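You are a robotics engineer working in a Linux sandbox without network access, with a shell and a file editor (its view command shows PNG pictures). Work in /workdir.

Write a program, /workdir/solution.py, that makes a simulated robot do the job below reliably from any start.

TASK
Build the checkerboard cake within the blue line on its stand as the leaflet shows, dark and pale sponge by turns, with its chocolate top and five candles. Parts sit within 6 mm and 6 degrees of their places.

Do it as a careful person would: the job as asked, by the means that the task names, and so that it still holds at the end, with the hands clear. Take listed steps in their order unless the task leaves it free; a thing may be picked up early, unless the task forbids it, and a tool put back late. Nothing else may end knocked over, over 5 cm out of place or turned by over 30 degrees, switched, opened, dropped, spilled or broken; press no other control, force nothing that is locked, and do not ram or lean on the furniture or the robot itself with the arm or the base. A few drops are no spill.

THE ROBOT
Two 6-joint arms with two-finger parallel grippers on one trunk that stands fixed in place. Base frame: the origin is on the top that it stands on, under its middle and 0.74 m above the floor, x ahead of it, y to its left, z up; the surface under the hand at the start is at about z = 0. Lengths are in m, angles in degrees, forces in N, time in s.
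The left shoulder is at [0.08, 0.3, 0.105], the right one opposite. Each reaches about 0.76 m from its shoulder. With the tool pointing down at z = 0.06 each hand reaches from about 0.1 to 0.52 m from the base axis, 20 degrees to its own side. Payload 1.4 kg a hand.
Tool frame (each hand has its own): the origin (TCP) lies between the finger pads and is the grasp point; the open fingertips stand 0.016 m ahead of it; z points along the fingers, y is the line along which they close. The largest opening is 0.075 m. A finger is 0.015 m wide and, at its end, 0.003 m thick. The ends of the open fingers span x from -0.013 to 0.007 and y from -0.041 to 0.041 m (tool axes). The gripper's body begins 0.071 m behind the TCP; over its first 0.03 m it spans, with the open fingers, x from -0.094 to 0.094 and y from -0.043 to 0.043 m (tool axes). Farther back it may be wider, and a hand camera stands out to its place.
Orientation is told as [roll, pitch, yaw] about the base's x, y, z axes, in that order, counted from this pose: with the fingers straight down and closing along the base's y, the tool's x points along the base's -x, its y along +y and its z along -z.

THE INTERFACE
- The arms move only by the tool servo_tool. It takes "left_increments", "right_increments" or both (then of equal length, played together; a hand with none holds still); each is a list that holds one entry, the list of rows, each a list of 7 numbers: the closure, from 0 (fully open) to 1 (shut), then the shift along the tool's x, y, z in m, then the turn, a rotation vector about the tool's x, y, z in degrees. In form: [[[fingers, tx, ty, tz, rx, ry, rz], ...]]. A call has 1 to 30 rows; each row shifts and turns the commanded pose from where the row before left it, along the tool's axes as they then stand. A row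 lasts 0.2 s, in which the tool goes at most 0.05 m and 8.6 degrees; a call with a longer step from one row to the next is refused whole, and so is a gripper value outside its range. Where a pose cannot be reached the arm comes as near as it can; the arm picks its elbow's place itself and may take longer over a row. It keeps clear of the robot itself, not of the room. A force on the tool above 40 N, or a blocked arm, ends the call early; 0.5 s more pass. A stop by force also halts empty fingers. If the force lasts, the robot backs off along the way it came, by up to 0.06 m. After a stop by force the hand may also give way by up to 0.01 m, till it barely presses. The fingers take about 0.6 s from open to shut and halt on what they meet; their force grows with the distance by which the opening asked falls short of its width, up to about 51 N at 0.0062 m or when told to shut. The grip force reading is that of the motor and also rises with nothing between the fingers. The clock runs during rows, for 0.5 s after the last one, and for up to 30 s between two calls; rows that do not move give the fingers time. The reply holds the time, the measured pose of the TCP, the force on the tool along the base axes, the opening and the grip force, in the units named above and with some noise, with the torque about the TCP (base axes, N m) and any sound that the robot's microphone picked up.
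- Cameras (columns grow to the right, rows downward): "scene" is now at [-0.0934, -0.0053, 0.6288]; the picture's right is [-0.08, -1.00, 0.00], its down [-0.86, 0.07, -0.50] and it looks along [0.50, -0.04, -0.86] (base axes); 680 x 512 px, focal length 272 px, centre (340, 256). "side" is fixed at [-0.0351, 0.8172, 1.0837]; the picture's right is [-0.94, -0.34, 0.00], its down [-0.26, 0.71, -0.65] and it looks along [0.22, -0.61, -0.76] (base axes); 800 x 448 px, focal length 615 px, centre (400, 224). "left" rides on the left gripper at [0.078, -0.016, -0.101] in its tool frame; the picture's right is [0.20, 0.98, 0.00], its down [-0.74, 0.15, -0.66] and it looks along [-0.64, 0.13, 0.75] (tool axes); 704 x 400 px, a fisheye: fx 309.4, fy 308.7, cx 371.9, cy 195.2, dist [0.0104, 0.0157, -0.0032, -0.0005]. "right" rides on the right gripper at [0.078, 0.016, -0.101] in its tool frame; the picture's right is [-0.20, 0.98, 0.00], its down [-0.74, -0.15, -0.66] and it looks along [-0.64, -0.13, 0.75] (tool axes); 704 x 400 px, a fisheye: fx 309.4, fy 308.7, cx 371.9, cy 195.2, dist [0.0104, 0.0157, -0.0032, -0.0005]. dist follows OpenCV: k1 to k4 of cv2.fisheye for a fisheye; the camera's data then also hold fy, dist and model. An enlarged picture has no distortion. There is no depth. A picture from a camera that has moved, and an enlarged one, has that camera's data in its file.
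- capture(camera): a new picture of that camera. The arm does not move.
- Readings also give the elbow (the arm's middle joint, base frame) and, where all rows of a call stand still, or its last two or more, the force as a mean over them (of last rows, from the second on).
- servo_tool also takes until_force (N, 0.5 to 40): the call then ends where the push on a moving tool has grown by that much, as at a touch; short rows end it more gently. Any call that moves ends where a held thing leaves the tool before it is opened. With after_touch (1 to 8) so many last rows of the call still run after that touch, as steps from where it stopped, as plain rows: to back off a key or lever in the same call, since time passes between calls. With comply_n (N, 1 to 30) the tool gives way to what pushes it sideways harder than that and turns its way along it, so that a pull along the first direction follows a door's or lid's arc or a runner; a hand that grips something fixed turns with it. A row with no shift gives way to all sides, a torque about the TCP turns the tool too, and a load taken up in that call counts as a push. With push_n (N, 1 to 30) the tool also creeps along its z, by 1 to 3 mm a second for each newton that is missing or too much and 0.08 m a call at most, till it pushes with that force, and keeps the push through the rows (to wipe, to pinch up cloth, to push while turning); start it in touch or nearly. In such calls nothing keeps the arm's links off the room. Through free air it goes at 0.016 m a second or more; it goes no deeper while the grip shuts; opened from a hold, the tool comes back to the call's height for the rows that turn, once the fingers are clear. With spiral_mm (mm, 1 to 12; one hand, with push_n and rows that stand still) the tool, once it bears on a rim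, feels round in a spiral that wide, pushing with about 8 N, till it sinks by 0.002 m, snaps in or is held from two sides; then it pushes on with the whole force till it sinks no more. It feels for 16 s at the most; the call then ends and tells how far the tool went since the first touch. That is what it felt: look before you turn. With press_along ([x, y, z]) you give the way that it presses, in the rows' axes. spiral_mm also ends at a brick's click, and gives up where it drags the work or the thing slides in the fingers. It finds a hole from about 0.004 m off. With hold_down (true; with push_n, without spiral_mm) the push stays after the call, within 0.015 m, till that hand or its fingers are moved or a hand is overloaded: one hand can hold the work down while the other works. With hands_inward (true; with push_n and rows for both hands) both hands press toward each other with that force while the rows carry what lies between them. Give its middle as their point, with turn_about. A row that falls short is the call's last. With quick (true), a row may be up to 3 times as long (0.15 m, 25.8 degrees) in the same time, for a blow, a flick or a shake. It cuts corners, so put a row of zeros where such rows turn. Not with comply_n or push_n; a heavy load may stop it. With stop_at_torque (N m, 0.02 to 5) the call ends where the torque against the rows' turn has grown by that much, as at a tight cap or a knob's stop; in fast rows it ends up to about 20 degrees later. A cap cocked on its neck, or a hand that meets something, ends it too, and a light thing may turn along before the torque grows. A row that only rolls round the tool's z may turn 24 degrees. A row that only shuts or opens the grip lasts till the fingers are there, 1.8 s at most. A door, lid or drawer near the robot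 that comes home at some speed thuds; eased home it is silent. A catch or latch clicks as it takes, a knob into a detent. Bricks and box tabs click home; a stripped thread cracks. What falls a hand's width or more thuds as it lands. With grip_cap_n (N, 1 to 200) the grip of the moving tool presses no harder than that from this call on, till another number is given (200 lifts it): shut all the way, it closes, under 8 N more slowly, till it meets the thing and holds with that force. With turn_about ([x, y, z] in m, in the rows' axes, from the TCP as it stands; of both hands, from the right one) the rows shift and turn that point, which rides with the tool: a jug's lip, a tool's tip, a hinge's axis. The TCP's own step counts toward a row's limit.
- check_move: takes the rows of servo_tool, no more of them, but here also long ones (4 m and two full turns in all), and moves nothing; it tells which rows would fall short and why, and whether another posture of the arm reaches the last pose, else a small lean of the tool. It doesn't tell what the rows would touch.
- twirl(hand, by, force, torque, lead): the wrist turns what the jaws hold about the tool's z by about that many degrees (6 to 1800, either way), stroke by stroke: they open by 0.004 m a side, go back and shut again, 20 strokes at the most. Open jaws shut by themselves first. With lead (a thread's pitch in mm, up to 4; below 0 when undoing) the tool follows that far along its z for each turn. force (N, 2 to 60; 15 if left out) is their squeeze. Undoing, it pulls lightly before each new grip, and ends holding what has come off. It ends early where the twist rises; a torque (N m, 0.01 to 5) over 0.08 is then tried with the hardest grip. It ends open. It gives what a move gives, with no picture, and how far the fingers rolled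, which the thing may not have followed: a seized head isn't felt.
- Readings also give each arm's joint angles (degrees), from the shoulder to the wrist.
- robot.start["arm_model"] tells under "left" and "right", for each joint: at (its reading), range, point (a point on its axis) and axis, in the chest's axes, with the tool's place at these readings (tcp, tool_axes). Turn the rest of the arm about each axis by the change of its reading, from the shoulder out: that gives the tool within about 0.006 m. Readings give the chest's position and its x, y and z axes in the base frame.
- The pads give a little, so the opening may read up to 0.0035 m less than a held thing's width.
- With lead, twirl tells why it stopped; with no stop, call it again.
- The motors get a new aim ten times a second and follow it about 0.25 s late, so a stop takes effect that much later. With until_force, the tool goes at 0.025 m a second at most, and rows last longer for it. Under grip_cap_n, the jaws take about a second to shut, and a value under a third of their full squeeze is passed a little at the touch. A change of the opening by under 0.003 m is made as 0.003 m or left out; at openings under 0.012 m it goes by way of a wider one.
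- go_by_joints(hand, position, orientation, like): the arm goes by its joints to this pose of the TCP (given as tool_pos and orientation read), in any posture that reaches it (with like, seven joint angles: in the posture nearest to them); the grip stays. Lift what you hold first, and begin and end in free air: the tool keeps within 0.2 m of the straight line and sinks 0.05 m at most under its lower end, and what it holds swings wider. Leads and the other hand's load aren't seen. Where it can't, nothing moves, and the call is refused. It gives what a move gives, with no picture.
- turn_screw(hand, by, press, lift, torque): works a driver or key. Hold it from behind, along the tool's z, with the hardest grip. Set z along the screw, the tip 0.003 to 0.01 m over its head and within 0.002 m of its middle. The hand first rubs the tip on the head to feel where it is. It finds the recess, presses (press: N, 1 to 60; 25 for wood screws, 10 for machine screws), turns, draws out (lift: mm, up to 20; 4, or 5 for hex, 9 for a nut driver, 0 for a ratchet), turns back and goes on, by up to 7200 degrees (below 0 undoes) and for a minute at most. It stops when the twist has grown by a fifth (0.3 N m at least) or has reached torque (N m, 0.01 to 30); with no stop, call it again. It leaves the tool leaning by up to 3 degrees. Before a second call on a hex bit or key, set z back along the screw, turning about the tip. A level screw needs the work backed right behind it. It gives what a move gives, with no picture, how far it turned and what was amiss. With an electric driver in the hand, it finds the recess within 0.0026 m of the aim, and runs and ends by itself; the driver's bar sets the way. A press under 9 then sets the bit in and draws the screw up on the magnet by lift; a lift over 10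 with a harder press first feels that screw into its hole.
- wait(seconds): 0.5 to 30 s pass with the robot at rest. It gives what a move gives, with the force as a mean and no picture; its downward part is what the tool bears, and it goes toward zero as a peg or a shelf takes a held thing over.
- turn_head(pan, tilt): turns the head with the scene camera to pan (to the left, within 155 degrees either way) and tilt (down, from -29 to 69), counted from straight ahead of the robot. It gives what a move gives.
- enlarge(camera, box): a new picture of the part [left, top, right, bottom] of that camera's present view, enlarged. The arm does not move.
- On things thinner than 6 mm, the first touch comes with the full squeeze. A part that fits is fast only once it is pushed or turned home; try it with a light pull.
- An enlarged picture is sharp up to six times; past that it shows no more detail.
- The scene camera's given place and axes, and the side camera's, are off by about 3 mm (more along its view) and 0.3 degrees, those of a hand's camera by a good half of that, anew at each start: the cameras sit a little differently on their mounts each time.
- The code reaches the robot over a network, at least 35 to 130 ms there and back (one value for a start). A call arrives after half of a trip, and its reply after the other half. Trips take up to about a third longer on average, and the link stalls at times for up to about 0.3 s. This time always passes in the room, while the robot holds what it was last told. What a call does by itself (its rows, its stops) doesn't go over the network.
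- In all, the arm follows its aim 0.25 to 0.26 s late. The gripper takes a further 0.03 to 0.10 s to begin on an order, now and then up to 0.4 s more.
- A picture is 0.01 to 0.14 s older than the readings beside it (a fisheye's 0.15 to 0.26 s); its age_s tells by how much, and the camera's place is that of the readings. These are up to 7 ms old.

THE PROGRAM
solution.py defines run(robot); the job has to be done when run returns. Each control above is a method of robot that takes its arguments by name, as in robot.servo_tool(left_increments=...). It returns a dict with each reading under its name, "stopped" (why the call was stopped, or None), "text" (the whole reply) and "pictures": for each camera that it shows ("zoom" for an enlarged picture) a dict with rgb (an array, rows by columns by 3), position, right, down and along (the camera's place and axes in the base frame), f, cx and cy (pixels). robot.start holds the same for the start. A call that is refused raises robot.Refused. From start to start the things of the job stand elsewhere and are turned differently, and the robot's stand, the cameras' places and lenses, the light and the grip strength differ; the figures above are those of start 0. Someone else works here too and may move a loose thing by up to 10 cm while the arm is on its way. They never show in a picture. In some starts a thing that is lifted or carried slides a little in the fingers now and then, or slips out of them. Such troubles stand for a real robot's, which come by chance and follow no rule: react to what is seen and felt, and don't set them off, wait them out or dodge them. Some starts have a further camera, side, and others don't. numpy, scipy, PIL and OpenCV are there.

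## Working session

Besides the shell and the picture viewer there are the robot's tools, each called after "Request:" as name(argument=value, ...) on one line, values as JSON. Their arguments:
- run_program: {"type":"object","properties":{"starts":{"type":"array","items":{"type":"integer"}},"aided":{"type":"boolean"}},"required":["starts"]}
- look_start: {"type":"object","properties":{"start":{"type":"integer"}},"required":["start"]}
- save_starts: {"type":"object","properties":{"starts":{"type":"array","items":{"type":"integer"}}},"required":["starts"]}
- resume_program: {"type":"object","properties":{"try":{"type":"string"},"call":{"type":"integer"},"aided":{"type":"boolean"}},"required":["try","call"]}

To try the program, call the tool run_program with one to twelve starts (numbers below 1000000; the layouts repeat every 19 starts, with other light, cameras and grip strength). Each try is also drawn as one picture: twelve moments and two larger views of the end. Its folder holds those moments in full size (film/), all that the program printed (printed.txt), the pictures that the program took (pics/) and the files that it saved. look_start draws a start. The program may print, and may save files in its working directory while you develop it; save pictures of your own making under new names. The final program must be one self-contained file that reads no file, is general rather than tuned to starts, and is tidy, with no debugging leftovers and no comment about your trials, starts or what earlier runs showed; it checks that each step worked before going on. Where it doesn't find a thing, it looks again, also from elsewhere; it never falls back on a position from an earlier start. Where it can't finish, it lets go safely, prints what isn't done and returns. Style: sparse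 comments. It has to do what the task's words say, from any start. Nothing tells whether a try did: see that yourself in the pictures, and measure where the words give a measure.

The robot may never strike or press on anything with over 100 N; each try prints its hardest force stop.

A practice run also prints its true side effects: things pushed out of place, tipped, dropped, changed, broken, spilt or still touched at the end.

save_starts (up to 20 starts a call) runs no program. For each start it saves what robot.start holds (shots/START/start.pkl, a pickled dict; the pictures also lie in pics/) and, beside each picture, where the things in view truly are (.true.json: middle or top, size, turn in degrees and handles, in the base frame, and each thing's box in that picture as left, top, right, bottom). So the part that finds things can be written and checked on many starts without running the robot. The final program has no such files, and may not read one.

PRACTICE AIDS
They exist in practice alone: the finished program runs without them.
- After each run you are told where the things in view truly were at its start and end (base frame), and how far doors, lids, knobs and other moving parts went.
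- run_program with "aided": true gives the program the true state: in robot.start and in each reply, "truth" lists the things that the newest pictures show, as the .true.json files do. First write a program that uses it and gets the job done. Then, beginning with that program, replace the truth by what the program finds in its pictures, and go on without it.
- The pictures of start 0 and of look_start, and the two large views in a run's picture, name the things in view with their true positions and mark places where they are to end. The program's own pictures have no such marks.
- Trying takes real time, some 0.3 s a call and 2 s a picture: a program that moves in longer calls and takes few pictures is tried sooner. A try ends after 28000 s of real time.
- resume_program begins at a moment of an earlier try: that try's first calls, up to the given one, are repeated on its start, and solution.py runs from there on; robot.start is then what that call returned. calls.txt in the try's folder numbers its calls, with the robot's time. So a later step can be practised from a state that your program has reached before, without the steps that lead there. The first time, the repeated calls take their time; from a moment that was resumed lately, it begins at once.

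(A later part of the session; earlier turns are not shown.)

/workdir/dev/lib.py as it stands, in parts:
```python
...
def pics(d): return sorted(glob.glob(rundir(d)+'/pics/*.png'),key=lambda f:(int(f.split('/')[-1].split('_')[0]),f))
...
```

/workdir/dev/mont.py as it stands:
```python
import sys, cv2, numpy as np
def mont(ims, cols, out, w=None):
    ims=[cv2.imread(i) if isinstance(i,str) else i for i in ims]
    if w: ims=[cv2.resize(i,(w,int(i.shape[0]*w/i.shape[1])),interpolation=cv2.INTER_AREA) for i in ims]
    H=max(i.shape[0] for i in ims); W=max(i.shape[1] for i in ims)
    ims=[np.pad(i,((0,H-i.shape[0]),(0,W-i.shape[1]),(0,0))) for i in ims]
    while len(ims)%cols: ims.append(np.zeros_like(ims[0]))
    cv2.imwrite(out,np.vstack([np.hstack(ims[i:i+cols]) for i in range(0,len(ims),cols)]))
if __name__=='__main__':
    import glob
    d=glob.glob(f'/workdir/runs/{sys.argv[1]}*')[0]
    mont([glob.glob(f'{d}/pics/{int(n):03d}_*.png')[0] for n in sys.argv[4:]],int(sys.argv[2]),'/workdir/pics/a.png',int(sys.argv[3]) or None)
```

Request:
run_program(starts=[100,101,102,103,104,105,106,107,108,109,110,111])

```text
start 100: the program ran to its end; ended at 907 s after 538 calls; force stops 0; side effects: none; picture: runs/044_start100/film.png
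truly, at the start (base frame, m): cake stand middle [0.417, -0.27, 0.034], turned -90.0 degrees; chocolate sponge round middle [0.312, -0.43, 0.027], turned -90.0 degrees; small vanilla sponge ring middle [0.254, -0.676, 0.027], turned -161.0 degrees; large chocolate sponge ring middle [0.454, 0.09, 0.027], turned -90.0 degrees; vanilla sponge round middle [0.397, -0.43, 0.027], turned -90.0 degrees; small chocolate sponge ring middle [0.164, -0.53, 0.013], turned 160.0 degrees; large vanilla sponge ring middle [0.29, 0.09, 0.027], turned -90.0 degrees; chocolate sponge round middle [0.482, -0.43, 0.027], turned -90.0 degrees; small vanilla sponge ring middle [0.292, -0.07, 0.027], turned -90.0 degrees; large chocolate sponge ring middle [0.452, -0.075, 0.027], turned -90.0 degrees; chocolate cake top middle [0.442, -0.6, 0.026], turned -90.0 degrees; birthday candle middle [0.244, -0.19, 0.054], turned -90.0 degrees; birthday candle middle [0.244, -0.235, 0.054], turned -90.0 degrees; birthday candle middle [0.244, -0.28, 0.054], turned -90.0 degrees; birthday candle middle [0.244, -0.325, 0.054], turned -90.0 degrees; birthday candle middle [0.244, -0.37, 0.054], turned -90.0 degrees
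truly, at the end (base frame, m): cake stand middle [0.417, -0.27, 0.034], turned -90.0 degrees; chocolate sponge round middle [0.417, -0.27, 0.067], turned -42.0 degrees; small vanilla sponge ring middle [0.418, -0.27, 0.067], turned -101.0 degrees; large chocolate sponge ring middle [0.417, -0.271, 0.119], turned -114.0 degrees; vanilla sponge round middle [0.417, -0.27, 0.093], turned -43.0 degrees; small chocolate sponge ring middle [0.417, -0.272, 0.093], turned -139.0 degrees; large vanilla sponge ring middle [0.417, -0.271, 0.093], turned -141.0 degrees; chocolate sponge round middle [0.419, -0.271, 0.119], turned -57.0 degrees; small vanilla sponge ring middle [0.418, -0.272, 0.119], turned -139.0 degrees; large chocolate sponge ring middle [0.418, -0.27, 0.067], turned -118.0 degrees; chocolate cake top middle [0.416, -0.27, 0.144], turned -18.0 degrees; birthday candle middle [0.47, -0.27, 0.172], turned -84.0 degrees; birthday candle middle [0.373, -0.238, 0.172], turned -61.0 degrees; birthday candle middle [0.373, -0.301, 0.172], turned -49.0 degrees; birthday candle middle [0.433, -0.321, 0.172], turned -41.0 degrees; birthday candle middle [0.433, -0.218, 0.172], turned -19.0 degrees
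The cake is finished.

start 101: the program ran to its end; ended at 984 s after 587 calls; force stops 0; side effects: none; picture: runs/044_start101/film.png
truly, at the start (base frame, m): cake stand middle [0.417, -0.27, 0.034], turned -90.0 degrees; chocolate sponge round middle [0.312, -0.43, 0.027], turned -90.0 degrees; small vanilla sponge ring middle [0.231, -0.669, 0.027], turned 16.0 degrees; large chocolate sponge ring middle [0.454, 0.09, 0.027], turned -90.0 degrees; vanilla sponge round middle [0.406, -0.485, 0.027], turned -8.0 degrees; small chocolate sponge ring middle [0.145, -0.498, 0.013], turned 104.0 degrees; large vanilla sponge ring middle [0.29, 0.09, 0.027], turned -90.0 degrees; chocolate sponge round middle [0.486, -0.462, 0.027], turned 136.0 degrees; small vanilla sponge ring middle [0.292, -0.07, 0.027], turned -90.0 degrees; large chocolate sponge ring middle [0.452, -0.075, 0.027], turned -90.0 degrees; chocolate cake top middle [0.442, -0.6, 0.026], turned -90.0 degrees; birthday candle middle [0.244, -0.19, 0.054], turned -90.0 degrees; birthday candle middle [0.244, -0.235, 0.054], turned -90.0 degrees; birthday candle middle [0.244, -0.28, 0.054], turned -90.0 degrees; birthday candle middle [0.244, -0.325, 0.054], turned -90.0 degrees; birthday candle middle [0.244, -0.37, 0.054], turned -90.0 degrees
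truly, at the end (base frame, m): cake stand middle [0.417, -0.27, 0.034], turned -90.0 degrees; chocolate sponge round middle [0.418, -0.271, 0.067], turned -42.0 degrees; small vanilla sponge ring middle [0.418, -0.271, 0.119], turned 89.0 degrees; large chocolate sponge ring middle [0.416, -0.27, 0.119], turned -115.0 degrees; vanilla sponge round middle [0.419, -0.271, 0.093], turned 40.0 degrees; small chocolate sponge ring middle [0.418, -0.271, 0.093], turned -172.0 degrees; large vanilla sponge ring middle [0.417, -0.271, 0.093], turned -155.0 degrees; chocolate sponge round middle [0.418, -0.27, 0.119], turned 179.0 degrees; small vanilla sponge ring middle [0.418, -0.271, 0.067], turned -127.0 degrees; large chocolate sponge ring middle [0.418, -0.271, 0.067], turned -118.0 degrees; chocolate cake top middle [0.417, -0.268, 0.144], turned -18.0 degrees; birthday candle middle [0.471, -0.268, 0.172], turned -73.0 degrees; birthday candle middle [0.434, -0.217, 0.172], turned -80.0 degrees; birthday candle middle [0.373, -0.3, 0.172], turned -61.0 degrees; birthday candle middle [0.373, -0.237, 0.172], turned -26.0 degrees; birthday candle middle [0.434, -0.319, 0.172], turned -27.0 degrees
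The cake is finished.

start 102: the program ran to its end; ended at 1143 s after 664 calls; force stops 0; side effects: none; picture: runs/044_start102/film.png
truly, at the start (base frame, m): cake stand middle [0.417, -0.12, 0.034], turned -90.0 degrees; chocolate sponge round middle [0.312, -0.28, 0.027], turned -90.0 degrees; small vanilla sponge ring middle [0.19, -0.498, 0.023], turned 175.0 degrees; large chocolate sponge ring middle [0.454, 0.24, 0.027], turned -90.0 degrees; vanilla sponge round middle [0.39, -0.287, 0.027], turned 170.0 degrees; small chocolate sponge ring middle [0.19, -0.362, 0.022], turned 140.0 degrees; large vanilla sponge ring middle [0.29, 0.24, 0.027], turned -90.0 degrees; chocolate sponge round middle [0.477, -0.306, 0.027], turned 2.0 degrees; small vanilla sponge ring middle [0.292, 0.08, 0.027], turned -90.0 degrees; large chocolate sponge ring middle [0.452, 0.075, 0.027], turned -90.0 degrees; chocolate cake top middle [0.442, -0.45, 0.026], turned -90.0 degrees; birthday candle middle [0.244, -0.04, 0.054], turned -90.0 degrees; birthday candle middle [0.244, -0.085, 0.054], turned -90.0 degrees; birthday candle middle [0.244, -0.13, 0.054], turned -90.0 degrees; birthday candle middle [0.244, -0.175, 0.054], turned -90.0 degrees; birthday candle middle [0.244, -0.22, 0.054], turned -90.0 degrees
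truly, at the end (base frame, m): cake stand middle [0.417, -0.12, 0.034], turned -90.0 degrees; chocolate sponge round middle [0.418, -0.119, 0.067], turned -43.0 degrees; small vanilla sponge ring middle [0.419, -0.117, 0.119], turned -89.0 degrees; large chocolate sponge ring middle [0.417, -0.118, 0.119], turned -157.0 degrees; vanilla sponge round middle [0.419, -0.121, 0.093], turned -153.0 degrees; small chocolate sponge ring middle [0.418, -0.121, 0.093], turned -134.0 degrees; large vanilla sponge ring middle [0.417, -0.121, 0.093], turned -125.0 degrees; chocolate sponge round middle [0.42, -0.117, 0.119], turned 40.0 degrees; small vanilla sponge ring middle [0.417, -0.119, 0.067], turned -124.0 degrees; large chocolate sponge ring middle [0.417, -0.12, 0.067], turned -92.0 degrees; chocolate cake top middle [0.416, -0.121, 0.144], turned -17.0 degrees; birthday candle middle [0.434, -0.172, 0.172], turned -107.0 degrees; birthday candle middle [0.47, -0.12, 0.172], turned -107.0 degrees; birthday candle middle [0.431, -0.07, 0.172], turned -84.0 degrees; birthday candle middle [0.371, -0.091, 0.172], turned -71.0 degrees; birthday candle middle [0.374, -0.154, 0.172], turned -56.0 degrees
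Setback: the dark large ring has not stayed in its place.
Setback: the right hand cannot reach its goal.
Setback: the cake is not where it was.
The cake is finished.

start 103: the program ran to its end; ended at 953 s after 552 calls; force stops 0; side effects: none; picture: runs/044_start103/film.png
truly, at the start (base frame, m): cake stand middle [0.415, -0.191, 0.034], turned -90.0 degrees; chocolate sponge round middle [0.31, -0.351, 0.027], turned -90.0 degrees; small vanilla sponge ring middle [0.19, -0.579, 0.023], turned -89.0 degrees; large chocolate sponge ring middle [0.452, 0.169, 0.027], turned -90.0 degrees; vanilla sponge round middle [0.389, -0.38, 0.027], turned -60.0 degrees; small chocolate sponge ring middle [0.166, -0.431, 0.02], turned 11.0 degrees; large vanilla sponge ring middle [0.288, 0.169, 0.027], turned -90.0 degrees; chocolate sponge round middle [0.467, -0.329, 0.027], turned -167.0 degrees; small vanilla sponge ring middle [0.29, 0.009, 0.027], turned -90.0 degrees; large chocolate sponge ring middle [0.45, 0.004, 0.027], turned -90.0 degrees; chocolate cake top middle [0.439, -0.521, 0.026], turned -90.0 degrees; birthday candle middle [0.242, -0.111, 0.054], turned -90.0 degrees; birthday candle middle [0.242, -0.156, 0.054], turned -90.0 degrees; birthday candle middle [0.242, -0.201, 0.054], turned -90.0 degrees; birthday candle middle [0.242, -0.246, 0.054], turned -90.0 degrees; birthday candle middle [0.242, -0.291, 0.054], turned -90.0 degrees
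truly, at the end (base frame, m): cake stand middle [0.415, -0.19, 0.034], turned -90.0 degrees; chocolate sponge round middle [0.353, -0.054, 0.027], turned -128.0 degrees; small vanilla sponge ring middle [0.423, -0.186, 0.119], turned 6.0 degrees; large chocolate sponge ring middle [0.423, -0.185, 0.116], turned -134.0 degrees; vanilla sponge round middle [0.421, -0.188, 0.093], turned -9.0 degrees; small chocolate sponge ring middle [0.422, -0.187, 0.093], turned 112.0 degrees; large vanilla sponge ring middle [0.42, -0.188, 0.091], turned -117.0 degrees; chocolate sponge round middle [0.416, -0.191, 0.067], turned -131.0 degrees; small vanilla sponge ring middle [0.417, -0.191, 0.067], turned -126.0 degrees; large chocolate sponge ring middle [0.417, -0.19, 0.067], turned -117.0 degrees; chocolate cake top middle [0.44, -0.521, 0.026], turned -90.0 degrees; birthday candle middle [0.242, -0.11, 0.054], turned -90.0 degrees; birthday candle middle [0.242, -0.155, 0.054], turned -90.0 degrees; birthday candle middle [0.242, -0.2, 0.054], turned -90.0 degrees; birthday candle middle [0.242, -0.245, 0.054], turned -90.0 degrees; birthday candle middle [0.242, -0.29, 0.054], turned -90.0 degrees
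Setback: the dark round is not where it was.
Setback: the dark round is held too low.
Setback: the stand is nowhere to be seen.
Setback: the stand is nowhere to be seen.
Setback: the stand is nowhere to be seen.
Setback: the stand is nowhere to be seen.
Setback: the stand is nowhere to be seen.
Setback: the stand is nowhere to be seen.
Not done: dark round, dark top, candle, candle, candle, candle, candle

start 104: the program ran to its end; ended at 999 s after 594 calls; force stops 0; side effects: none; picture: runs/044_start104/film.png
truly, at the start (base frame, m): cake stand middle [0.417, -0.12, 0.034], turned -90.0 degrees; chocolate sponge round middle [0.312, -0.28, 0.027], turned -90.0 degrees; small vanilla sponge ring middle [0.24, -0.515, 0.027], turned 116.0 degrees; large chocolate sponge ring middle [0.454, 0.24, 0.027], turned -90.0 degrees; vanilla sponge round middle [0.386, -0.297, 0.027], turned -128.0 degrees; small chocolate sponge ring middle [0.277, -0.385, 0.027], turned -90.0 degrees; large vanilla sponge ring middle [0.29, 0.24, 0.027], turned -90.0 degrees; chocolate sponge round middle [0.485, -0.301, 0.027], turned 21.0 degrees; small vanilla sponge ring middle [0.292, 0.08, 0.027], turned -90.0 degrees; large chocolate sponge ring middle [0.452, 0.075, 0.027], turned -90.0 degrees; chocolate cake top middle [0.442, -0.45, 0.026], turned -90.0 degrees; birthday candle middle [0.244, -0.04, 0.054], turned -90.0 degrees; birthday candle middle [0.244, -0.085, 0.054], turned -90.0 degrees; birthday candle middle [0.244, -0.13, 0.054], turned -90.0 degrees; birthday candle middle [0.244, -0.175, 0.054], turned -90.0 degrees; birthday candle middle [0.244, -0.22, 0.054], turned -90.0 degrees
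truly, at the end (base frame, m): cake stand middle [0.417, -0.12, 0.034], turned -90.0 degrees; chocolate sponge round middle [0.417, -0.119, 0.119], turned -54.0 degrees; small vanilla sponge ring middle [0.417, -0.12, 0.119], turned 176.0 degrees; large chocolate sponge ring middle [0.417, -0.12, 0.119], turned -137.0 degrees; vanilla sponge round middle [0.42, -0.119, 0.093], turned -93.0 degrees; small chocolate sponge ring middle [0.419, -0.118, 0.093], turned -39.0 degrees; large vanilla sponge ring middle [0.418, -0.119, 0.093], turned -125.0 degrees; chocolate sponge round middle [0.419, -0.119, 0.067], turned 58.0 degrees; small vanilla sponge ring middle [0.419, -0.119, 0.067], turned -124.0 degrees; large chocolate sponge ring middle [0.417, -0.119, 0.067], turned -90.0 degrees; chocolate cake top middle [0.418, -0.119, 0.144], turned -18.0 degrees; birthday candle middle [0.435, -0.171, 0.172], turned -109.0 degrees; birthday candle middle [0.471, -0.119, 0.172], turned -107.0 degrees; birthday candle middle [0.434, -0.068, 0.172], turned -85.0 degrees; birthday candle middle [0.373, -0.088, 0.172], turned -73.0 degrees; birthday candle middle [0.374, -0.152, 0.172], turned -49.0 degrees
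Setback: the pale small ring is not where it was.
The cake is finished.

start 105: the program ran to its end; ended at 1024 s after 606 calls; force stops 0; side effects: none; picture: runs/044_start105/film.png
truly, at the start (base frame, m): cake stand middle [0.417, -0.07, 0.034], turned -90.0 degrees; chocolate sponge round middle [0.312, -0.23, 0.027], turned -90.0 degrees; small vanilla sponge ring middle [0.277, -0.455, 0.027], turned -90.0 degrees; large chocolate sponge ring middle [0.454, 0.29, 0.027], turned -90.0 degrees; vanilla sponge round middle [0.382, -0.23, 0.027], turned 1.0 degrees; small chocolate sponge ring middle [0.201, -0.332, 0.025], turned 89.0 degrees; large vanilla sponge ring middle [0.29, 0.29, 0.027], turned -90.0 degrees; chocolate sponge round middle [0.479, -0.252, 0.027], turned -166.0 degrees; small vanilla sponge ring middle [0.292, 0.13, 0.027], turned -90.0 degrees; large chocolate sponge ring middle [0.452, 0.125, 0.027], turned -90.0 degrees; chocolate cake top middle [0.442, -0.4, 0.026], turned -90.0 degrees; birthday candle middle [0.244, 0.01, 0.054], turned -90.0 degrees; birthday candle middle [0.244, -0.035, 0.054], turned -90.0 degrees; birthday candle middle [0.244, -0.08, 0.054], turned -90.0 degrees; birthday candle middle [0.244, -0.125, 0.054], turned -90.0 degrees; birthday candle middle [0.244, -0.17, 0.054], turned -90.0 degrees
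truly, at the end (base frame, m): cake stand middle [0.417, -0.07, 0.034], turned -90.0 degrees; chocolate sponge round middle [0.418, -0.071, 0.067], turned -53.0 degrees; small vanilla sponge ring middle [0.418, -0.071, 0.067], turned -31.0 degrees; large chocolate sponge ring middle [0.417, -0.07, 0.067], turned -137.0 degrees; vanilla sponge round middle [0.419, -0.07, 0.093], turned 39.0 degrees; small chocolate sponge ring middle [0.418, -0.069, 0.093], turned -167.0 degrees; large vanilla sponge ring middle [0.417, -0.069, 0.093], turned -150.0 degrees; chocolate sponge round middle [0.419, -0.07, 0.119], turned -122.0 degrees; small vanilla sponge ring middle [0.419, -0.07, 0.119], turned -113.0 degrees; large chocolate sponge ring middle [0.418, -0.07, 0.119], turned -90.0 degrees; chocolate cake top middle [0.417, -0.07, 0.144], turned -17.0 degrees; birthday candle middle [0.432, -0.018, 0.172], turned -105.0 degrees; birthday candle middle [0.435, -0.121, 0.172], turned -97.0 degrees; birthday candle middle [0.471, -0.069, 0.172], turned -95.0 degrees; birthday candle middle [0.372, -0.04, 0.172], turned -74.0 degrees; birthday candle middle [0.374, -0.103, 0.172], turned -73.0 degrees
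The cake is finished.

start 106: the program ran to its end; ended at 1054 s after 605 calls; force stops 0; side effects: none; picture: runs/044_start106/film.png
truly, at the start (base frame, m): cake stand middle [0.417, -0.07, 0.034], turned -90.0 degrees; chocolate sponge round middle [0.312, -0.23, 0.027], turned -90.0 degrees; small vanilla sponge ring middle [0.176, -0.435, 0.021], turned 161.0 degrees; large chocolate sponge ring middle [0.454, 0.29, 0.027], turned -90.0 degrees; vanilla sponge round middle [0.381, -0.214, 0.027], turned -26.0 degrees; small chocolate sponge ring middle [0.217, -0.297, 0.027], turned -176.0 degrees; large vanilla sponge ring middle [0.29, 0.29, 0.027], turned -90.0 degrees; chocolate sponge round middle [0.483, -0.259, 0.027], turned 140.0 degrees; small vanilla sponge ring middle [0.292, 0.13, 0.027], turned -90.0 degrees; large chocolate sponge ring middle [0.452, 0.125, 0.027], turned -90.0 degrees; chocolate cake top middle [0.442, -0.4, 0.026], turned -90.0 degrees; birthday candle middle [0.244, 0.01, 0.054], turned -90.0 degrees; birthday candle middle [0.244, -0.035, 0.054], turned -90.0 degrees; birthday candle middle [0.244, -0.08, 0.054], turned -90.0 degrees; birthday candle middle [0.244, -0.125, 0.054], turned -90.0 degrees; birthday candle middle [0.244, -0.17, 0.054], turned -90.0 degrees
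truly, at the end (base frame, m): cake stand middle [0.417, -0.07, 0.034], turned -90.0 degrees; chocolate sponge round middle [0.419, -0.071, 0.067], turned -54.0 degrees; small vanilla sponge ring middle [0.418, -0.07, 0.119], turned -79.0 degrees; large chocolate sponge ring middle [0.417, -0.07, 0.119], turned -149.0 degrees; vanilla sponge round middle [0.418, -0.07, 0.093], turned 7.0 degrees; small chocolate sponge ring middle [0.418, -0.07, 0.093], turned -105.0 degrees; large vanilla sponge ring middle [0.417, -0.07, 0.093], turned -138.0 degrees; chocolate sponge round middle [0.419, -0.07, 0.119], turned -172.0 degrees; small vanilla sponge ring middle [0.418, -0.071, 0.067], turned -112.0 degrees; large chocolate sponge ring middle [0.417, -0.071, 0.067], turned -126.0 degrees; chocolate cake top middle [0.417, -0.071, 0.144], turned -17.0 degrees; birthday candle middle [0.432, -0.02, 0.172], turned -104.0 degrees; birthday candle middle [0.435, -0.122, 0.172], turned -95.0 degrees; birthday candle middle [0.471, -0.07, 0.172], turned -94.0 degrees; birthday candle middle [0.373, -0.04, 0.172], turned -73.0 degrees; birthday candle middle [0.374, -0.104, 0.172], turned -73.0 degrees
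Setback: the dark top has not stayed in its place.
The cake is finished.

start 107: the program ran to its end; ended at 1068 s after 629 calls; force stops 0; side effects: none; picture: runs/044_start107/film.png
truly, at the start (base frame, m): cake stand middle [0.417, -0.07, 0.034], turned -90.0 degrees; chocolate sponge round middle [0.312, -0.23, 0.027], turned -90.0 degrees; small vanilla sponge ring middle [0.191, -0.464, 0.023], turned 146.0 degrees; large chocolate sponge ring middle [0.454, 0.29, 0.027], turned -90.0 degrees; vanilla sponge round middle [0.414, -0.208, 0.027], turned 101.0 degrees; small chocolate sponge ring middle [0.206, -0.309, 0.026], turned 88.0 degrees; large vanilla sponge ring middle [0.29, 0.29, 0.027], turned -90.0 degrees; chocolate sponge round middle [0.487, -0.277, 0.027], turned -2.0 degrees; small vanilla sponge ring middle [0.292, 0.13, 0.027], turned -90.0 degrees; large chocolate sponge ring middle [0.452, 0.125, 0.027], turned -90.0 degrees; chocolate cake top middle [0.442, -0.4, 0.026], turned -90.0 degrees; birthday candle middle [0.244, 0.01, 0.054], turned -90.0 degrees; birthday candle middle [0.244, -0.035, 0.054], turned -90.0 degrees; birthday candle middle [0.244, -0.08, 0.054], turned -90.0 degrees; birthday candle middle [0.244, -0.125, 0.054], turned -90.0 degrees; birthday candle middle [0.244, -0.17, 0.054], turned -90.0 degrees
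truly, at the end (base frame, m): cake stand middle [0.417, -0.07, 0.034], turned -90.0 degrees; chocolate sponge round middle [0.42, -0.07, 0.119], turned -55.0 degrees; small vanilla sponge ring middle [0.418, -0.07, 0.067], turned -104.0 degrees; large chocolate sponge ring middle [0.418, -0.07, 0.119], turned -150.0 degrees; vanilla sponge round middle [0.421, -0.07, 0.093], turned 101.0 degrees; small chocolate sponge ring middle [0.42, -0.069, 0.093], turned 162.0 degrees; large vanilla sponge ring middle [0.419, -0.07, 0.093], turned -151.0 degrees; chocolate sponge round middle [0.418, -0.07, 0.067], turned 46.0 degrees; small vanilla sponge ring middle [0.419, -0.07, 0.119], turned -112.0 degrees; large chocolate sponge ring middle [0.419, -0.071, 0.067], turned -127.0 degrees; chocolate cake top middle [0.418, -0.071, 0.144], turned -18.0 degrees; birthday candle middle [0.435, -0.02, 0.172], turned -105.0 degrees; birthday candle middle [0.434, -0.122, 0.172], turned -96.0 degrees; birthday candle middle [0.472, -0.071, 0.172], turned -93.0 degrees; birthday candle middle [0.374, -0.039, 0.172], turned -83.0 degrees; birthday candle middle [0.374, -0.103, 0.172], turned -72.0 degrees
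The cake is finished.

start 108: the program ran to its end; ended at 1055 s after 618 calls; force stops 0; side effects: none; picture: runs/044_start108/film.png
truly, at the start (base frame, m): cake stand middle [0.412, -0.056, 0.034], turned -90.0 degrees; chocolate sponge round middle [0.308, -0.217, 0.027], turned -90.0 degrees; small vanilla sponge ring middle [0.275, -0.442, 0.027], turned -90.0 degrees; large chocolate sponge ring middle [0.447, 0.304, 0.027], turned -90.0 degrees; vanilla sponge round middle [0.393, -0.216, 0.027], turned -90.0 degrees; small chocolate sponge ring middle [0.183, -0.316, 0.022], turned -55.0 degrees; large vanilla sponge ring middle [0.283, 0.303, 0.027], turned -90.0 degrees; chocolate sponge round middle [0.467, -0.214, 0.027], turned 28.0 degrees; small vanilla sponge ring middle [0.286, 0.143, 0.027], turned -90.0 degrees; large chocolate sponge ring middle [0.446, 0.139, 0.027], turned -90.0 degrees; chocolate cake top middle [0.439, -0.386, 0.026], turned -90.0 degrees; birthday candle middle [0.239, 0.023, 0.054], turned -90.0 degrees; birthday candle middle [0.239, -0.022, 0.054], turned -90.0 degrees; birthday candle middle [0.239, -0.067, 0.054], turned -90.0 degrees; birthday candle middle [0.24, -0.112, 0.054], turned -90.0 degrees; birthday candle middle [0.24, -0.157, 0.054], turned -90.0 degrees
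truly, at the end (base frame, m): cake stand middle [0.412, -0.056, 0.034], turned -90.0 degrees; chocolate sponge round middle [0.412, -0.058, 0.119], turned -54.0 degrees; small vanilla sponge ring middle [0.414, -0.057, 0.067], turned -20.0 degrees; large chocolate sponge ring middle [0.413, -0.056, 0.067], turned -138.0 degrees; vanilla sponge round middle [0.415, -0.056, 0.093], turned -52.0 degrees; small chocolate sponge ring middle [0.414, -0.056, 0.093], turned 33.0 degrees; large vanilla sponge ring middle [0.413, -0.056, 0.093], turned -151.0 degrees; chocolate sponge round middle [0.413, -0.056, 0.067], turned 63.0 degrees; small vanilla sponge ring middle [0.412, -0.058, 0.119], turned -112.0 degrees; large chocolate sponge ring middle [0.411, -0.058, 0.119], turned -102.0 degrees; chocolate cake top middle [0.412, -0.058, 0.144], turned -19.0 degrees; birthday candle middle [0.466, -0.059, 0.172], turned -107.0 degrees; birthday candle middle [0.369, -0.026, 0.172], turned -97.0 degrees; birthday candle middle [0.428, -0.11, 0.172], turned -96.0 degrees; birthday candle middle [0.429, -0.007, 0.172], turned -95.0 degrees; birthday candle middle [0.367, -0.089, 0.172], turned -86.0 degrees
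Setback: the pale large ring is not where it was.
The cake is finished.

start 109: the program ran to its end; ended at 926 s after 549 calls; force stops 0; side effects: none; picture: runs/044_start109/film.png
truly, at the start (base frame, m): cake stand middle [0.417, -0.22, 0.034], turned -90.0 degrees; chocolate sponge round middle [0.312, -0.38, 0.027], turned -90.0 degrees; small vanilla sponge ring middle [0.148, -0.456, 0.013], turned 19.0 degrees; large chocolate sponge ring middle [0.454, 0.14, 0.027], turned -90.0 degrees; vanilla sponge round middle [0.395, -0.42, 0.027], turned 42.0 degrees; small chocolate sponge ring middle [0.186, -0.61, 0.022], turned 110.0 degrees; large vanilla sponge ring middle [0.29, 0.14, 0.027], turned -90.0 degrees; chocolate sponge round middle [0.48, -0.404, 0.027], turned -111.0 degrees; small vanilla sponge ring middle [0.292, -0.02, 0.027], turned -90.0 degrees; large chocolate sponge ring middle [0.452, -0.025, 0.027], turned -90.0 degrees; chocolate cake top middle [0.442, -0.55, 0.026], turned -90.0 degrees; birthday candle middle [0.244, -0.14, 0.054], turned -90.0 degrees; birthday candle middle [0.244, -0.185, 0.054], turned -90.0 degrees; birthday candle middle [0.244, -0.23, 0.054], turned -90.0 degrees; birthday candle middle [0.244, -0.275, 0.054], turned -90.0 degrees; birthday candle middle [0.244, -0.32, 0.054], turned -90.0 degrees
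truly, at the end (base frame, m): cake stand middle [0.417, -0.22, 0.034], turned -90.0 degrees; chocolate sponge round middle [0.418, -0.218, 0.119], turned -54.0 degrees; small vanilla sponge ring middle [0.417, -0.219, 0.119], turned 114.0 degrees; large chocolate sponge ring middle [0.417, -0.219, 0.119], turned -113.0 degrees; vanilla sponge round middle [0.418, -0.221, 0.093], turned 101.0 degrees; small chocolate sponge ring middle [0.418, -0.22, 0.093], turned -153.0 degrees; large vanilla sponge ring middle [0.418, -0.22, 0.093], turned -130.0 degrees; chocolate sponge round middle [0.418, -0.221, 0.067], turned -63.0 degrees; small vanilla sponge ring middle [0.418, -0.221, 0.067], turned -126.0 degrees; large chocolate sponge ring middle [0.418, -0.221, 0.067], turned -117.0 degrees; chocolate cake top middle [0.417, -0.22, 0.144], turned -17.0 degrees; birthday candle middle [0.47, -0.219, 0.172], turned -96.0 degrees; birthday candle middle [0.432, -0.169, 0.172], turned -71.0 degrees; birthday candle middle [0.434, -0.272, 0.172], turned -72.0 degrees; birthday candle middle [0.373, -0.253, 0.172], turned -36.0 degrees; birthday candle middle [0.372, -0.189, 0.172], turned -23.0 degrees
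The cake is finished.

start 110: the program ran to its end; ended at 913 s after 534 calls; force stops 0; side effects: none; picture: runs/044_start110/film.png
truly, at the start (base frame, m): cake stand middle [0.417, -0.27, 0.034], turned -90.0 degrees; chocolate sponge round middle [0.312, -0.43, 0.027], turned -90.0 degrees; small vanilla sponge ring middle [0.247, -0.65, 0.027], turned -180.0 degrees; large chocolate sponge ring middle [0.454, 0.09, 0.027], turned -90.0 degrees; vanilla sponge round middle [0.397, -0.43, 0.027], turned -90.0 degrees; small chocolate sponge ring middle [0.15, -0.486, 0.013], turned 105.0 degrees; large vanilla sponge ring middle [0.29, 0.09, 0.027], turned -90.0 degrees; chocolate sponge round middle [0.481, -0.452, 0.027], turned -139.0 degrees; small vanilla sponge ring middle [0.292, -0.07, 0.027], turned -90.0 degrees; large chocolate sponge ring middle [0.452, -0.075, 0.027], turned -90.0 degrees; chocolate cake top middle [0.442, -0.6, 0.026], turned -90.0 degrees; birthday candle middle [0.244, -0.19, 0.054], turned -90.0 degrees; birthday candle middle [0.244, -0.235, 0.054], turned -90.0 degrees; birthday candle middle [0.244, -0.28, 0.054], turned -90.0 degrees; birthday candle middle [0.244, -0.325, 0.054], turned -90.0 degrees; birthday candle middle [0.244, -0.37, 0.054], turned -90.0 degrees
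truly, at the end (base frame, m): cake stand middle [0.417, -0.27, 0.034], turned -90.0 degrees; chocolate sponge round middle [0.418, -0.271, 0.119], turned -42.0 degrees; small vanilla sponge ring middle [0.418, -0.272, 0.067], turned -119.0 degrees; large chocolate sponge ring middle [0.418, -0.271, 0.119], turned -126.0 degrees; vanilla sponge round middle [0.42, -0.273, 0.093], turned -42.0 degrees; small chocolate sponge ring middle [0.419, -0.272, 0.093], turned 178.0 degrees; large vanilla sponge ring middle [0.418, -0.271, 0.093], turned -141.0 degrees; chocolate sponge round middle [0.417, -0.272, 0.067], turned -91.0 degrees; small vanilla sponge ring middle [0.418, -0.271, 0.119], turned -138.0 degrees; large chocolate sponge ring middle [0.417, -0.271, 0.067], turned -127.0 degrees; chocolate cake top middle [0.417, -0.27, 0.144], turned -18.0 degrees; birthday candle middle [0.471, -0.27, 0.172], turned -84.0 degrees; birthday candle middle [0.433, -0.218, 0.172], turned -60.0 degrees; birthday candle middle [0.374, -0.302, 0.172], turned -49.0 degrees; birthday candle middle [0.373, -0.238, 0.172], turned -25.0 degrees; birthday candle middle [0.434, -0.321, 0.172], turned -23.0 degrees
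The cake is finished.

start 111: the program ran to its end; ended at 926 s after 549 calls; force stops 0; side effects: none; picture: runs/044_start111/film.png
truly, at the start (base frame, m): cake stand middle [0.417, -0.27, 0.034], turned -90.0 degrees; chocolate sponge round middle [0.312, -0.43, 0.027], turned -90.0 degrees; small vanilla sponge ring middle [0.244, -0.671, 0.027], turned -39.0 degrees; large chocolate sponge ring middle [0.454, 0.09, 0.027], turned -90.0 degrees; vanilla sponge round middle [0.378, -0.415, 0.027], turned -72.0 degrees; small chocolate sponge ring middle [0.151, -0.487, 0.013], turned 115.0 degrees; large vanilla sponge ring middle [0.29, 0.09, 0.027], turned -90.0 degrees; chocolate sponge round middle [0.472, -0.446, 0.027], turned -142.0 degrees; small vanilla sponge ring middle [0.292, -0.07, 0.027], turned -90.0 degrees; large chocolate sponge ring middle [0.452, -0.075, 0.027], turned -90.0 degrees; chocolate cake top middle [0.442, -0.6, 0.026], turned -90.0 degrees; birthday candle middle [0.244, -0.19, 0.054], turned -90.0 degrees; birthday candle middle [0.244, -0.235, 0.054], turned -90.0 degrees; birthday candle middle [0.244, -0.28, 0.054], turned -90.0 degrees; birthday candle middle [0.244, -0.325, 0.054], turned -90.0 degrees; birthday candle middle [0.244, -0.37, 0.054], turned -90.0 degrees
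truly, at the end (base frame, m): cake stand middle [0.417, -0.27, 0.034], turned -90.0 degrees; chocolate sponge round middle [0.417, -0.27, 0.119], turned -42.0 degrees; small vanilla sponge ring middle [0.417, -0.27, 0.119], turned 33.0 degrees; large chocolate sponge ring middle [0.417, -0.27, 0.119], turned -127.0 degrees; vanilla sponge round middle [0.417, -0.272, 0.093], turned -25.0 degrees; small chocolate sponge ring middle [0.418, -0.271, 0.093], turned -158.0 degrees; large vanilla sponge ring middle [0.419, -0.271, 0.093], turned -152.0 degrees; chocolate sponge round middle [0.417, -0.271, 0.067], turned -94.0 degrees; small vanilla sponge ring middle [0.417, -0.271, 0.067], turned -138.0 degrees; large chocolate sponge ring middle [0.417, -0.27, 0.067], turned -129.0 degrees; chocolate cake top middle [0.417, -0.27, 0.144], turned -17.0 degrees; birthday candle middle [0.472, -0.27, 0.172], turned -96.0 degrees; birthday candle middle [0.434, -0.218, 0.172], turned -60.0 degrees; birthday candle middle [0.374, -0.302, 0.172], turned -50.0 degrees; birthday candle middle [0.373, -0.239, 0.172], turned -23.0 degrees; birthday candle middle [0.435, -0.322, 0.172], turned -29.0 degrees
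The cake is finished.
```

View /workdir/runs/044_start103/film.png

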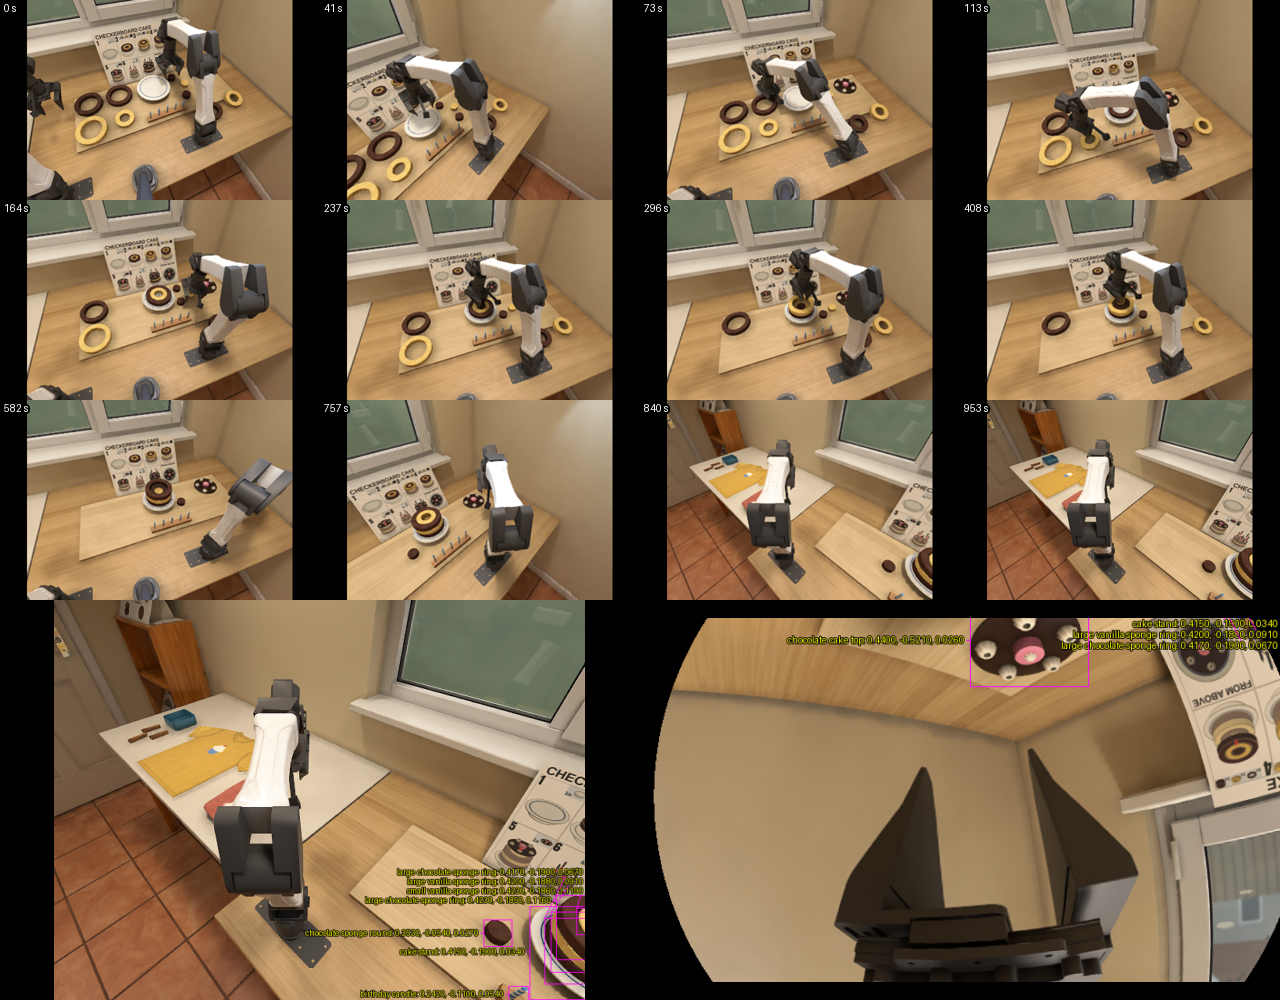

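```bash
cd /workdir/runs/044_start103; ls; ls pics | wc -l; head -5 calls.txt; grep -n "" calls.txt | sed -n '330,420p' | cut -c1-150
```

```text
calls.txt
film
film.png
pics
printed.txt
solution.py
422
1 1.6 s wait
2 1.6 s capture
3 3.2 s wait
4 3.3 s capture
5 7.3 s servo_tool
330:330 621.4 s enlarge
331:331 621.7 s capture
332:332 624.7 s servo_tool
333:333 625.0 s capture
334:334 628.4 s servo_tool
335:335 631.2 s servo_tool
336:336 634.0 s servo_tool
337:337 636.8 s servo_tool
338:338 636.8 s capture
339:339 639.8 s servo_tool
340:340 642.6 s servo_tool
341:341 645.4 s servo_tool
342:342 648.2 s servo_tool
343:343 648.2 s capture
344:344 649.9 s servo_tool
345:345 652.5 s servo_tool
346:346 653.9 s servo_tool
347:347 655.7 s servo_tool
348:348 655.7 s capture
349:349 660.4 s servo_tool
350:350 660.4 s capture
351:351 664.2 s servo_tool
352:352 667.0 s servo_tool
353:353 669.8 s servo_tool
354:354 672.6 s servo_tool
355:355 672.6 s capture
356:356 674.2 s turn_head
357:357 674.2 s enlarge
358:358 677.9 s servo_tool
359:359 678.0 s capture
360:360 681.8 s servo_tool
361:361 684.6 s servo_tool
362:362 687.3 s servo_tool
363:363 687.5 s capture
364:364 691.0 s servo_tool
365:365 693.9 s servo_tool
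366:366 694.0 s capture
367:367 699.2 s servo_tool
368:368 699.3 s capture
369:369 703.7 s servo_tool
370:370 705.3 s servo_tool
371:371 707.1 s servo_tool
372:372 712.5 s servo_tool
373:373 713.6 s turn_head
374:374 713.6 s enlarge
375:375 715.3 s turn_head
376:376 715.4 s enlarge
377:377 717.2 s turn_head
378:378 717.3 s enlarge
379:379 719.5 s turn_head
380:380 719.5 s enlarge
381:381 722.2 s servo_tool
382:382 724.8 s servo_tool
383:383 726.6 s turn_head
384:384 726.6 s enlarge
385:385 728.3 s turn_head
386:386 728.4 s enlarge
387:387 730.2 s turn_head
388:388 730.3 s enlarge
389:389 732.5 s turn_head
390:390 732.5 s enlarge
391:391 735.0 s servo_tool
392:392 737.4 s servo_tool
393:393 739.2 s turn_head
394:394 739.3 s enlarge
395:395 740.9 s turn_head
396:396 741.0 s enlarge
397:397 742.8 s turn_head
398:398 742.9 s enlarge
399:399 745.1 s turn_head
400:400 745.1 s enlarge
401:401 748.6 s servo_tool
402:402 752.0 s servo_tool
403:403 753.8 s turn_head
404:404 753.9 s enlarge
405:405 755.5 s turn_head
406:406 755.6 s enlarge
407:407 757.4 s turn_head
408:408 757.5 s enlarge
409:409 759.6 s turn_head
410:410 759.7 s enlarge
411:411 762.4 s servo_tool
412:412 765.0 s servo_tool
413:413 766.7 s turn_head
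414:414 766.8 s enlarge
415:415 768.4 s turn_head
416:416 768.5 s enlarge
417:417 770.4 s turn_head
418:418 770.4 s enlarge
419:419 772.6 s turn_head
420:420 772.7 s enlarge
```

```bash
cd /workdir/runs/044_start103; grep -cE "capture|enlarge" calls.txt; awk '/capture|enlarge/ {n++; if ($1>=255 && $1<=380) printf "%d:p%d ", $1, n+ 0}' calls.txt; echo; ls pics | sed -n '1,12p' | tr '\n' ' '; cat /workdir/dev/m.py; ls pics | grep png | sed -n '108,150p' | tr '\n' ' '
```

```text
207
255:p98 257:p99 261:p100 263:p101 270:p102 271:p103 274:p104 277:p105 281:p106 283:p107 288:p108 290:p109 292:p110 294:p111 298:p112 301:p113 302:p114 305:p115 307:p116 311:p117 314:p118 319:p119 321:p120 323:p121 327:p122 330:p123 331:p124 333:p125 338:p126 343:p127 348:p128 350:p129 355:p130 357:p131 359:p132 363:p133 366:p134 368:p135 374:p136 376:p137 378:p138 380:p139 
000_left.json 000_left.png 000_right.json 000_right.png 000_scene.json 000_scene.png 000_side.json 000_side.png 002_right.json 002_right.png 004_left.json 004_left.png from lib import *
# m.py RUN cols width k... : k counts the pictures as the notes do
def pic(run,k):
    return pics(run)[k-1]
if __name__=='__main__':
    mont([pic(sys.argv[1],int(k)) for k in sys.argv[4:]],int(sys.argv[2]),'/workdir/pics/a.png',int(sys.argv[3]) or None)
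315_right.png 318_right.png 323_right.png 325_right.png 330_right.png 332_zoom.png 334_right.png 336_right.png 341_right.png 344_zoom.png 345_right.png 348_right.png 350_right.png 355_right.png 358_right.png 363_right.png 365_right.png 367_right.png 372_right.png 375_zoom.png 376_right.png 378_right.png 383_right.png 389_right.png 394_right.png 396_right.png 401_right.png 403_zoom.png 405_right.png 410_right.png 413_right.png 415_right.png 421_zoom.png 423_zoom.png 425_zoom.png 428_zoom.png 432_zoom.png 434_zoom.png 436_zoom.png 438_zoom.png 442_zoom.png 444_zoom.png 446_zoom.png 
```

```bash
cd /workdir/dev; python3 m.py 044_start103 4 420 125 126 130 131 132 133 134 135 136 121 122 119; cat lib.py | head -40
```

```text
import glob, json, pickle, sys
exec("\n".join(open(f).read() for f in sorted(glob.glob("/workdir/src/[a-y]_*.py"))+["/workdir/dev/hooks.py"]))
np.set_printoptions(precision=2,suppress=True,linewidth=200)
from mont import mont
def loadpic(f):
    if isinstance(f, tuple): f = glob.glob(f'/workdir/runs/{f[0]:03d}*/pics/{f[1]:03d}_*.png')[0]
    d = json.load(open(f[:-4] + '.json')); d['rgb'] = cv2.imread(f)[..., ::-1].copy(); return d
def draw(view, things, others=(), im=None, k=1):
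    if im is None:
        im = view.rgb[..., ::-1].copy(); im[view.free == 0] = im[view.free == 0] // 2 + np.uint8([40, 0, 0])
        im = cv2.resize(im, None, fx=k, fy=k, interpolation=cv2.INTER_CUBIC)
    d = match(view, things, others, 0.001)
    uv = view.project(d[:, :3]); e = ((uv - d[:, 3:5]) * d[:, 5:7]).sum(1)
    for u, c, r in zip(uv, d[:, 7], e):
        cv2.circle(im, tuple(np.int32(np.round(((u + .5) * k - .5) * 16))), 14, (0, 255, 0) if c > .5 and abs(r) < 1 else (0, 0, 255), -1, cv2.LINE_AA, 4)
    return im
NAMES={'birthday candle':('candle',None),'cake stand':('stand',None),'chocolate cake top':('top','dark'),'chocolate sponge round':('round','dark'),'vanilla sponge round':('round','pale'),'large chocolate sponge ring':('large','dark'),'large vanilla sponge ring':('large','pale'),'small chocolate sponge ring':('small','dark'),'small vanilla sponge ring':('small','pale')}
def truth(s):
    th={}
    for f in glob.glob(f'/workdir/shots/{s}/pics/*.true.json'):
        for t in json.load(open(f))['things']: th[(t['name'],tuple(t['centre']))]=t
    return list(th.values())
class Fake:
    Refused=Exception
    def __init__(s,n): s.start=pickle.load(open(f'/workdir/shots/{n%19}/start.pkl','rb'))
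    def wait(s,**k): return s.start
    def capture(s,**k): return s.start
def load(d):
    out = []
    with open(rundir(d) + '/log.pkl', 'rb') as f:
        while True:
            try: out.append(pickle.load(f))
            except EOFError: return out
def rundir(d): return sorted(glob.glob(f'/workdir/runs/{d}') or glob.glob(f'/workdir/runs/{d}*'))[0]
def pics(d): return sorted(glob.glob(rundir(d)+'/pics/*.png'),key=lambda f:(int(f.split('/')[-1].split('_')[0]),f))
def states(run):
    return [(e[0], e[2]['state']) for e in load(run) if e[1] == 'note:state']
```

View /workdir/pics/a.png

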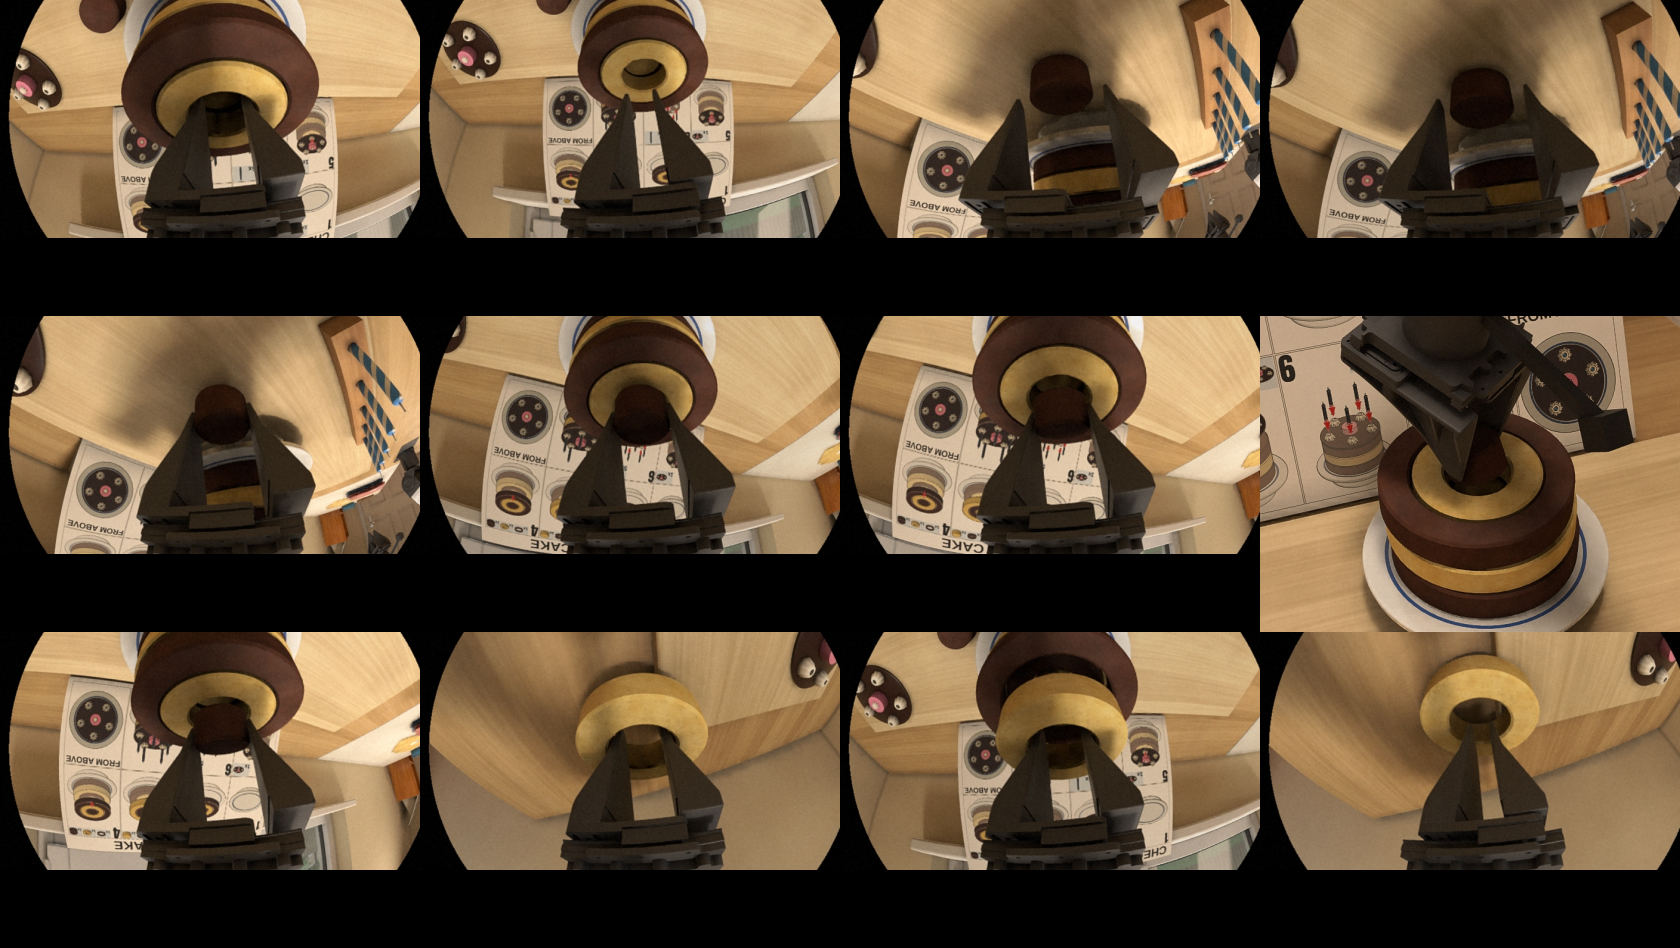

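```bash
cd /workdir/dev; python3 m.py 044_start103 3 600 127 128 129 130 131 132 135 140 141; sed -n '300,348p' ../runs/044_start103/calls.txt | awk '{printf "%s:%s:%s ", $1,$2,substr($4,1,4)}'; python3 -c "
from lib import *
for k,f in enumerate(pics('044_start103')[120:142],121): print(k,f.split('/')[-1],end='; ')"
```

```text
300:563.3:turn 301:563.4:enla 302:563.6:capt 303:566.5:serv 304:569.2:serv 305:569.4:capt 306:572.8:serv 307:572.9:capt 308:579.1:serv 309:580.5:serv 310:582.2:serv 311:582.4:capt 312:589.2:serv 313:591.6:serv 314:591.7:capt 315:594.8:serv 316:597.5:serv 317:600.3:serv 318:603.1:serv 319:603.1:capt 320:607.2:serv 321:607.3:capt 322:611.2:serv 323:611.3:capt 324:613.0:serv 325:614.7:serv 326:616.3:serv 327:616.4:capt 328:620.3:serv 329:621.4:turn 330:621.4:enla 331:621.7:capt 332:624.7:serv 333:625.0:capt 334:628.4:serv 335:631.2:serv 336:634.0:serv 337:636.8:serv 338:636.8:capt 339:639.8:serv 340:642.6:serv 341:645.4:serv 342:648.2:serv 343:648.2:capt 344:649.9:serv 345:652.5:serv 346:653.9:serv 347:655.7:serv 348:655.7:capt 121 355_right.png; 122 358_right.png; 123 363_right.png; 124 365_right.png; 125 367_right.png; 126 372_right.png; 127 375_zoom.png; 128 376_right.png; 129 378_right.png; 130 383_right.png; 131 389_right.png; 132 394_right.png; 133 396_right.png; 134 401_right.png; 135 403_zoom.png; 136 405_right.png; 137 410_right.png; 138 413_right.png; 139 415_right.png; 140 421_zoom.png; 141 423_zoom.png; 142 425_zoom.png; 
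```

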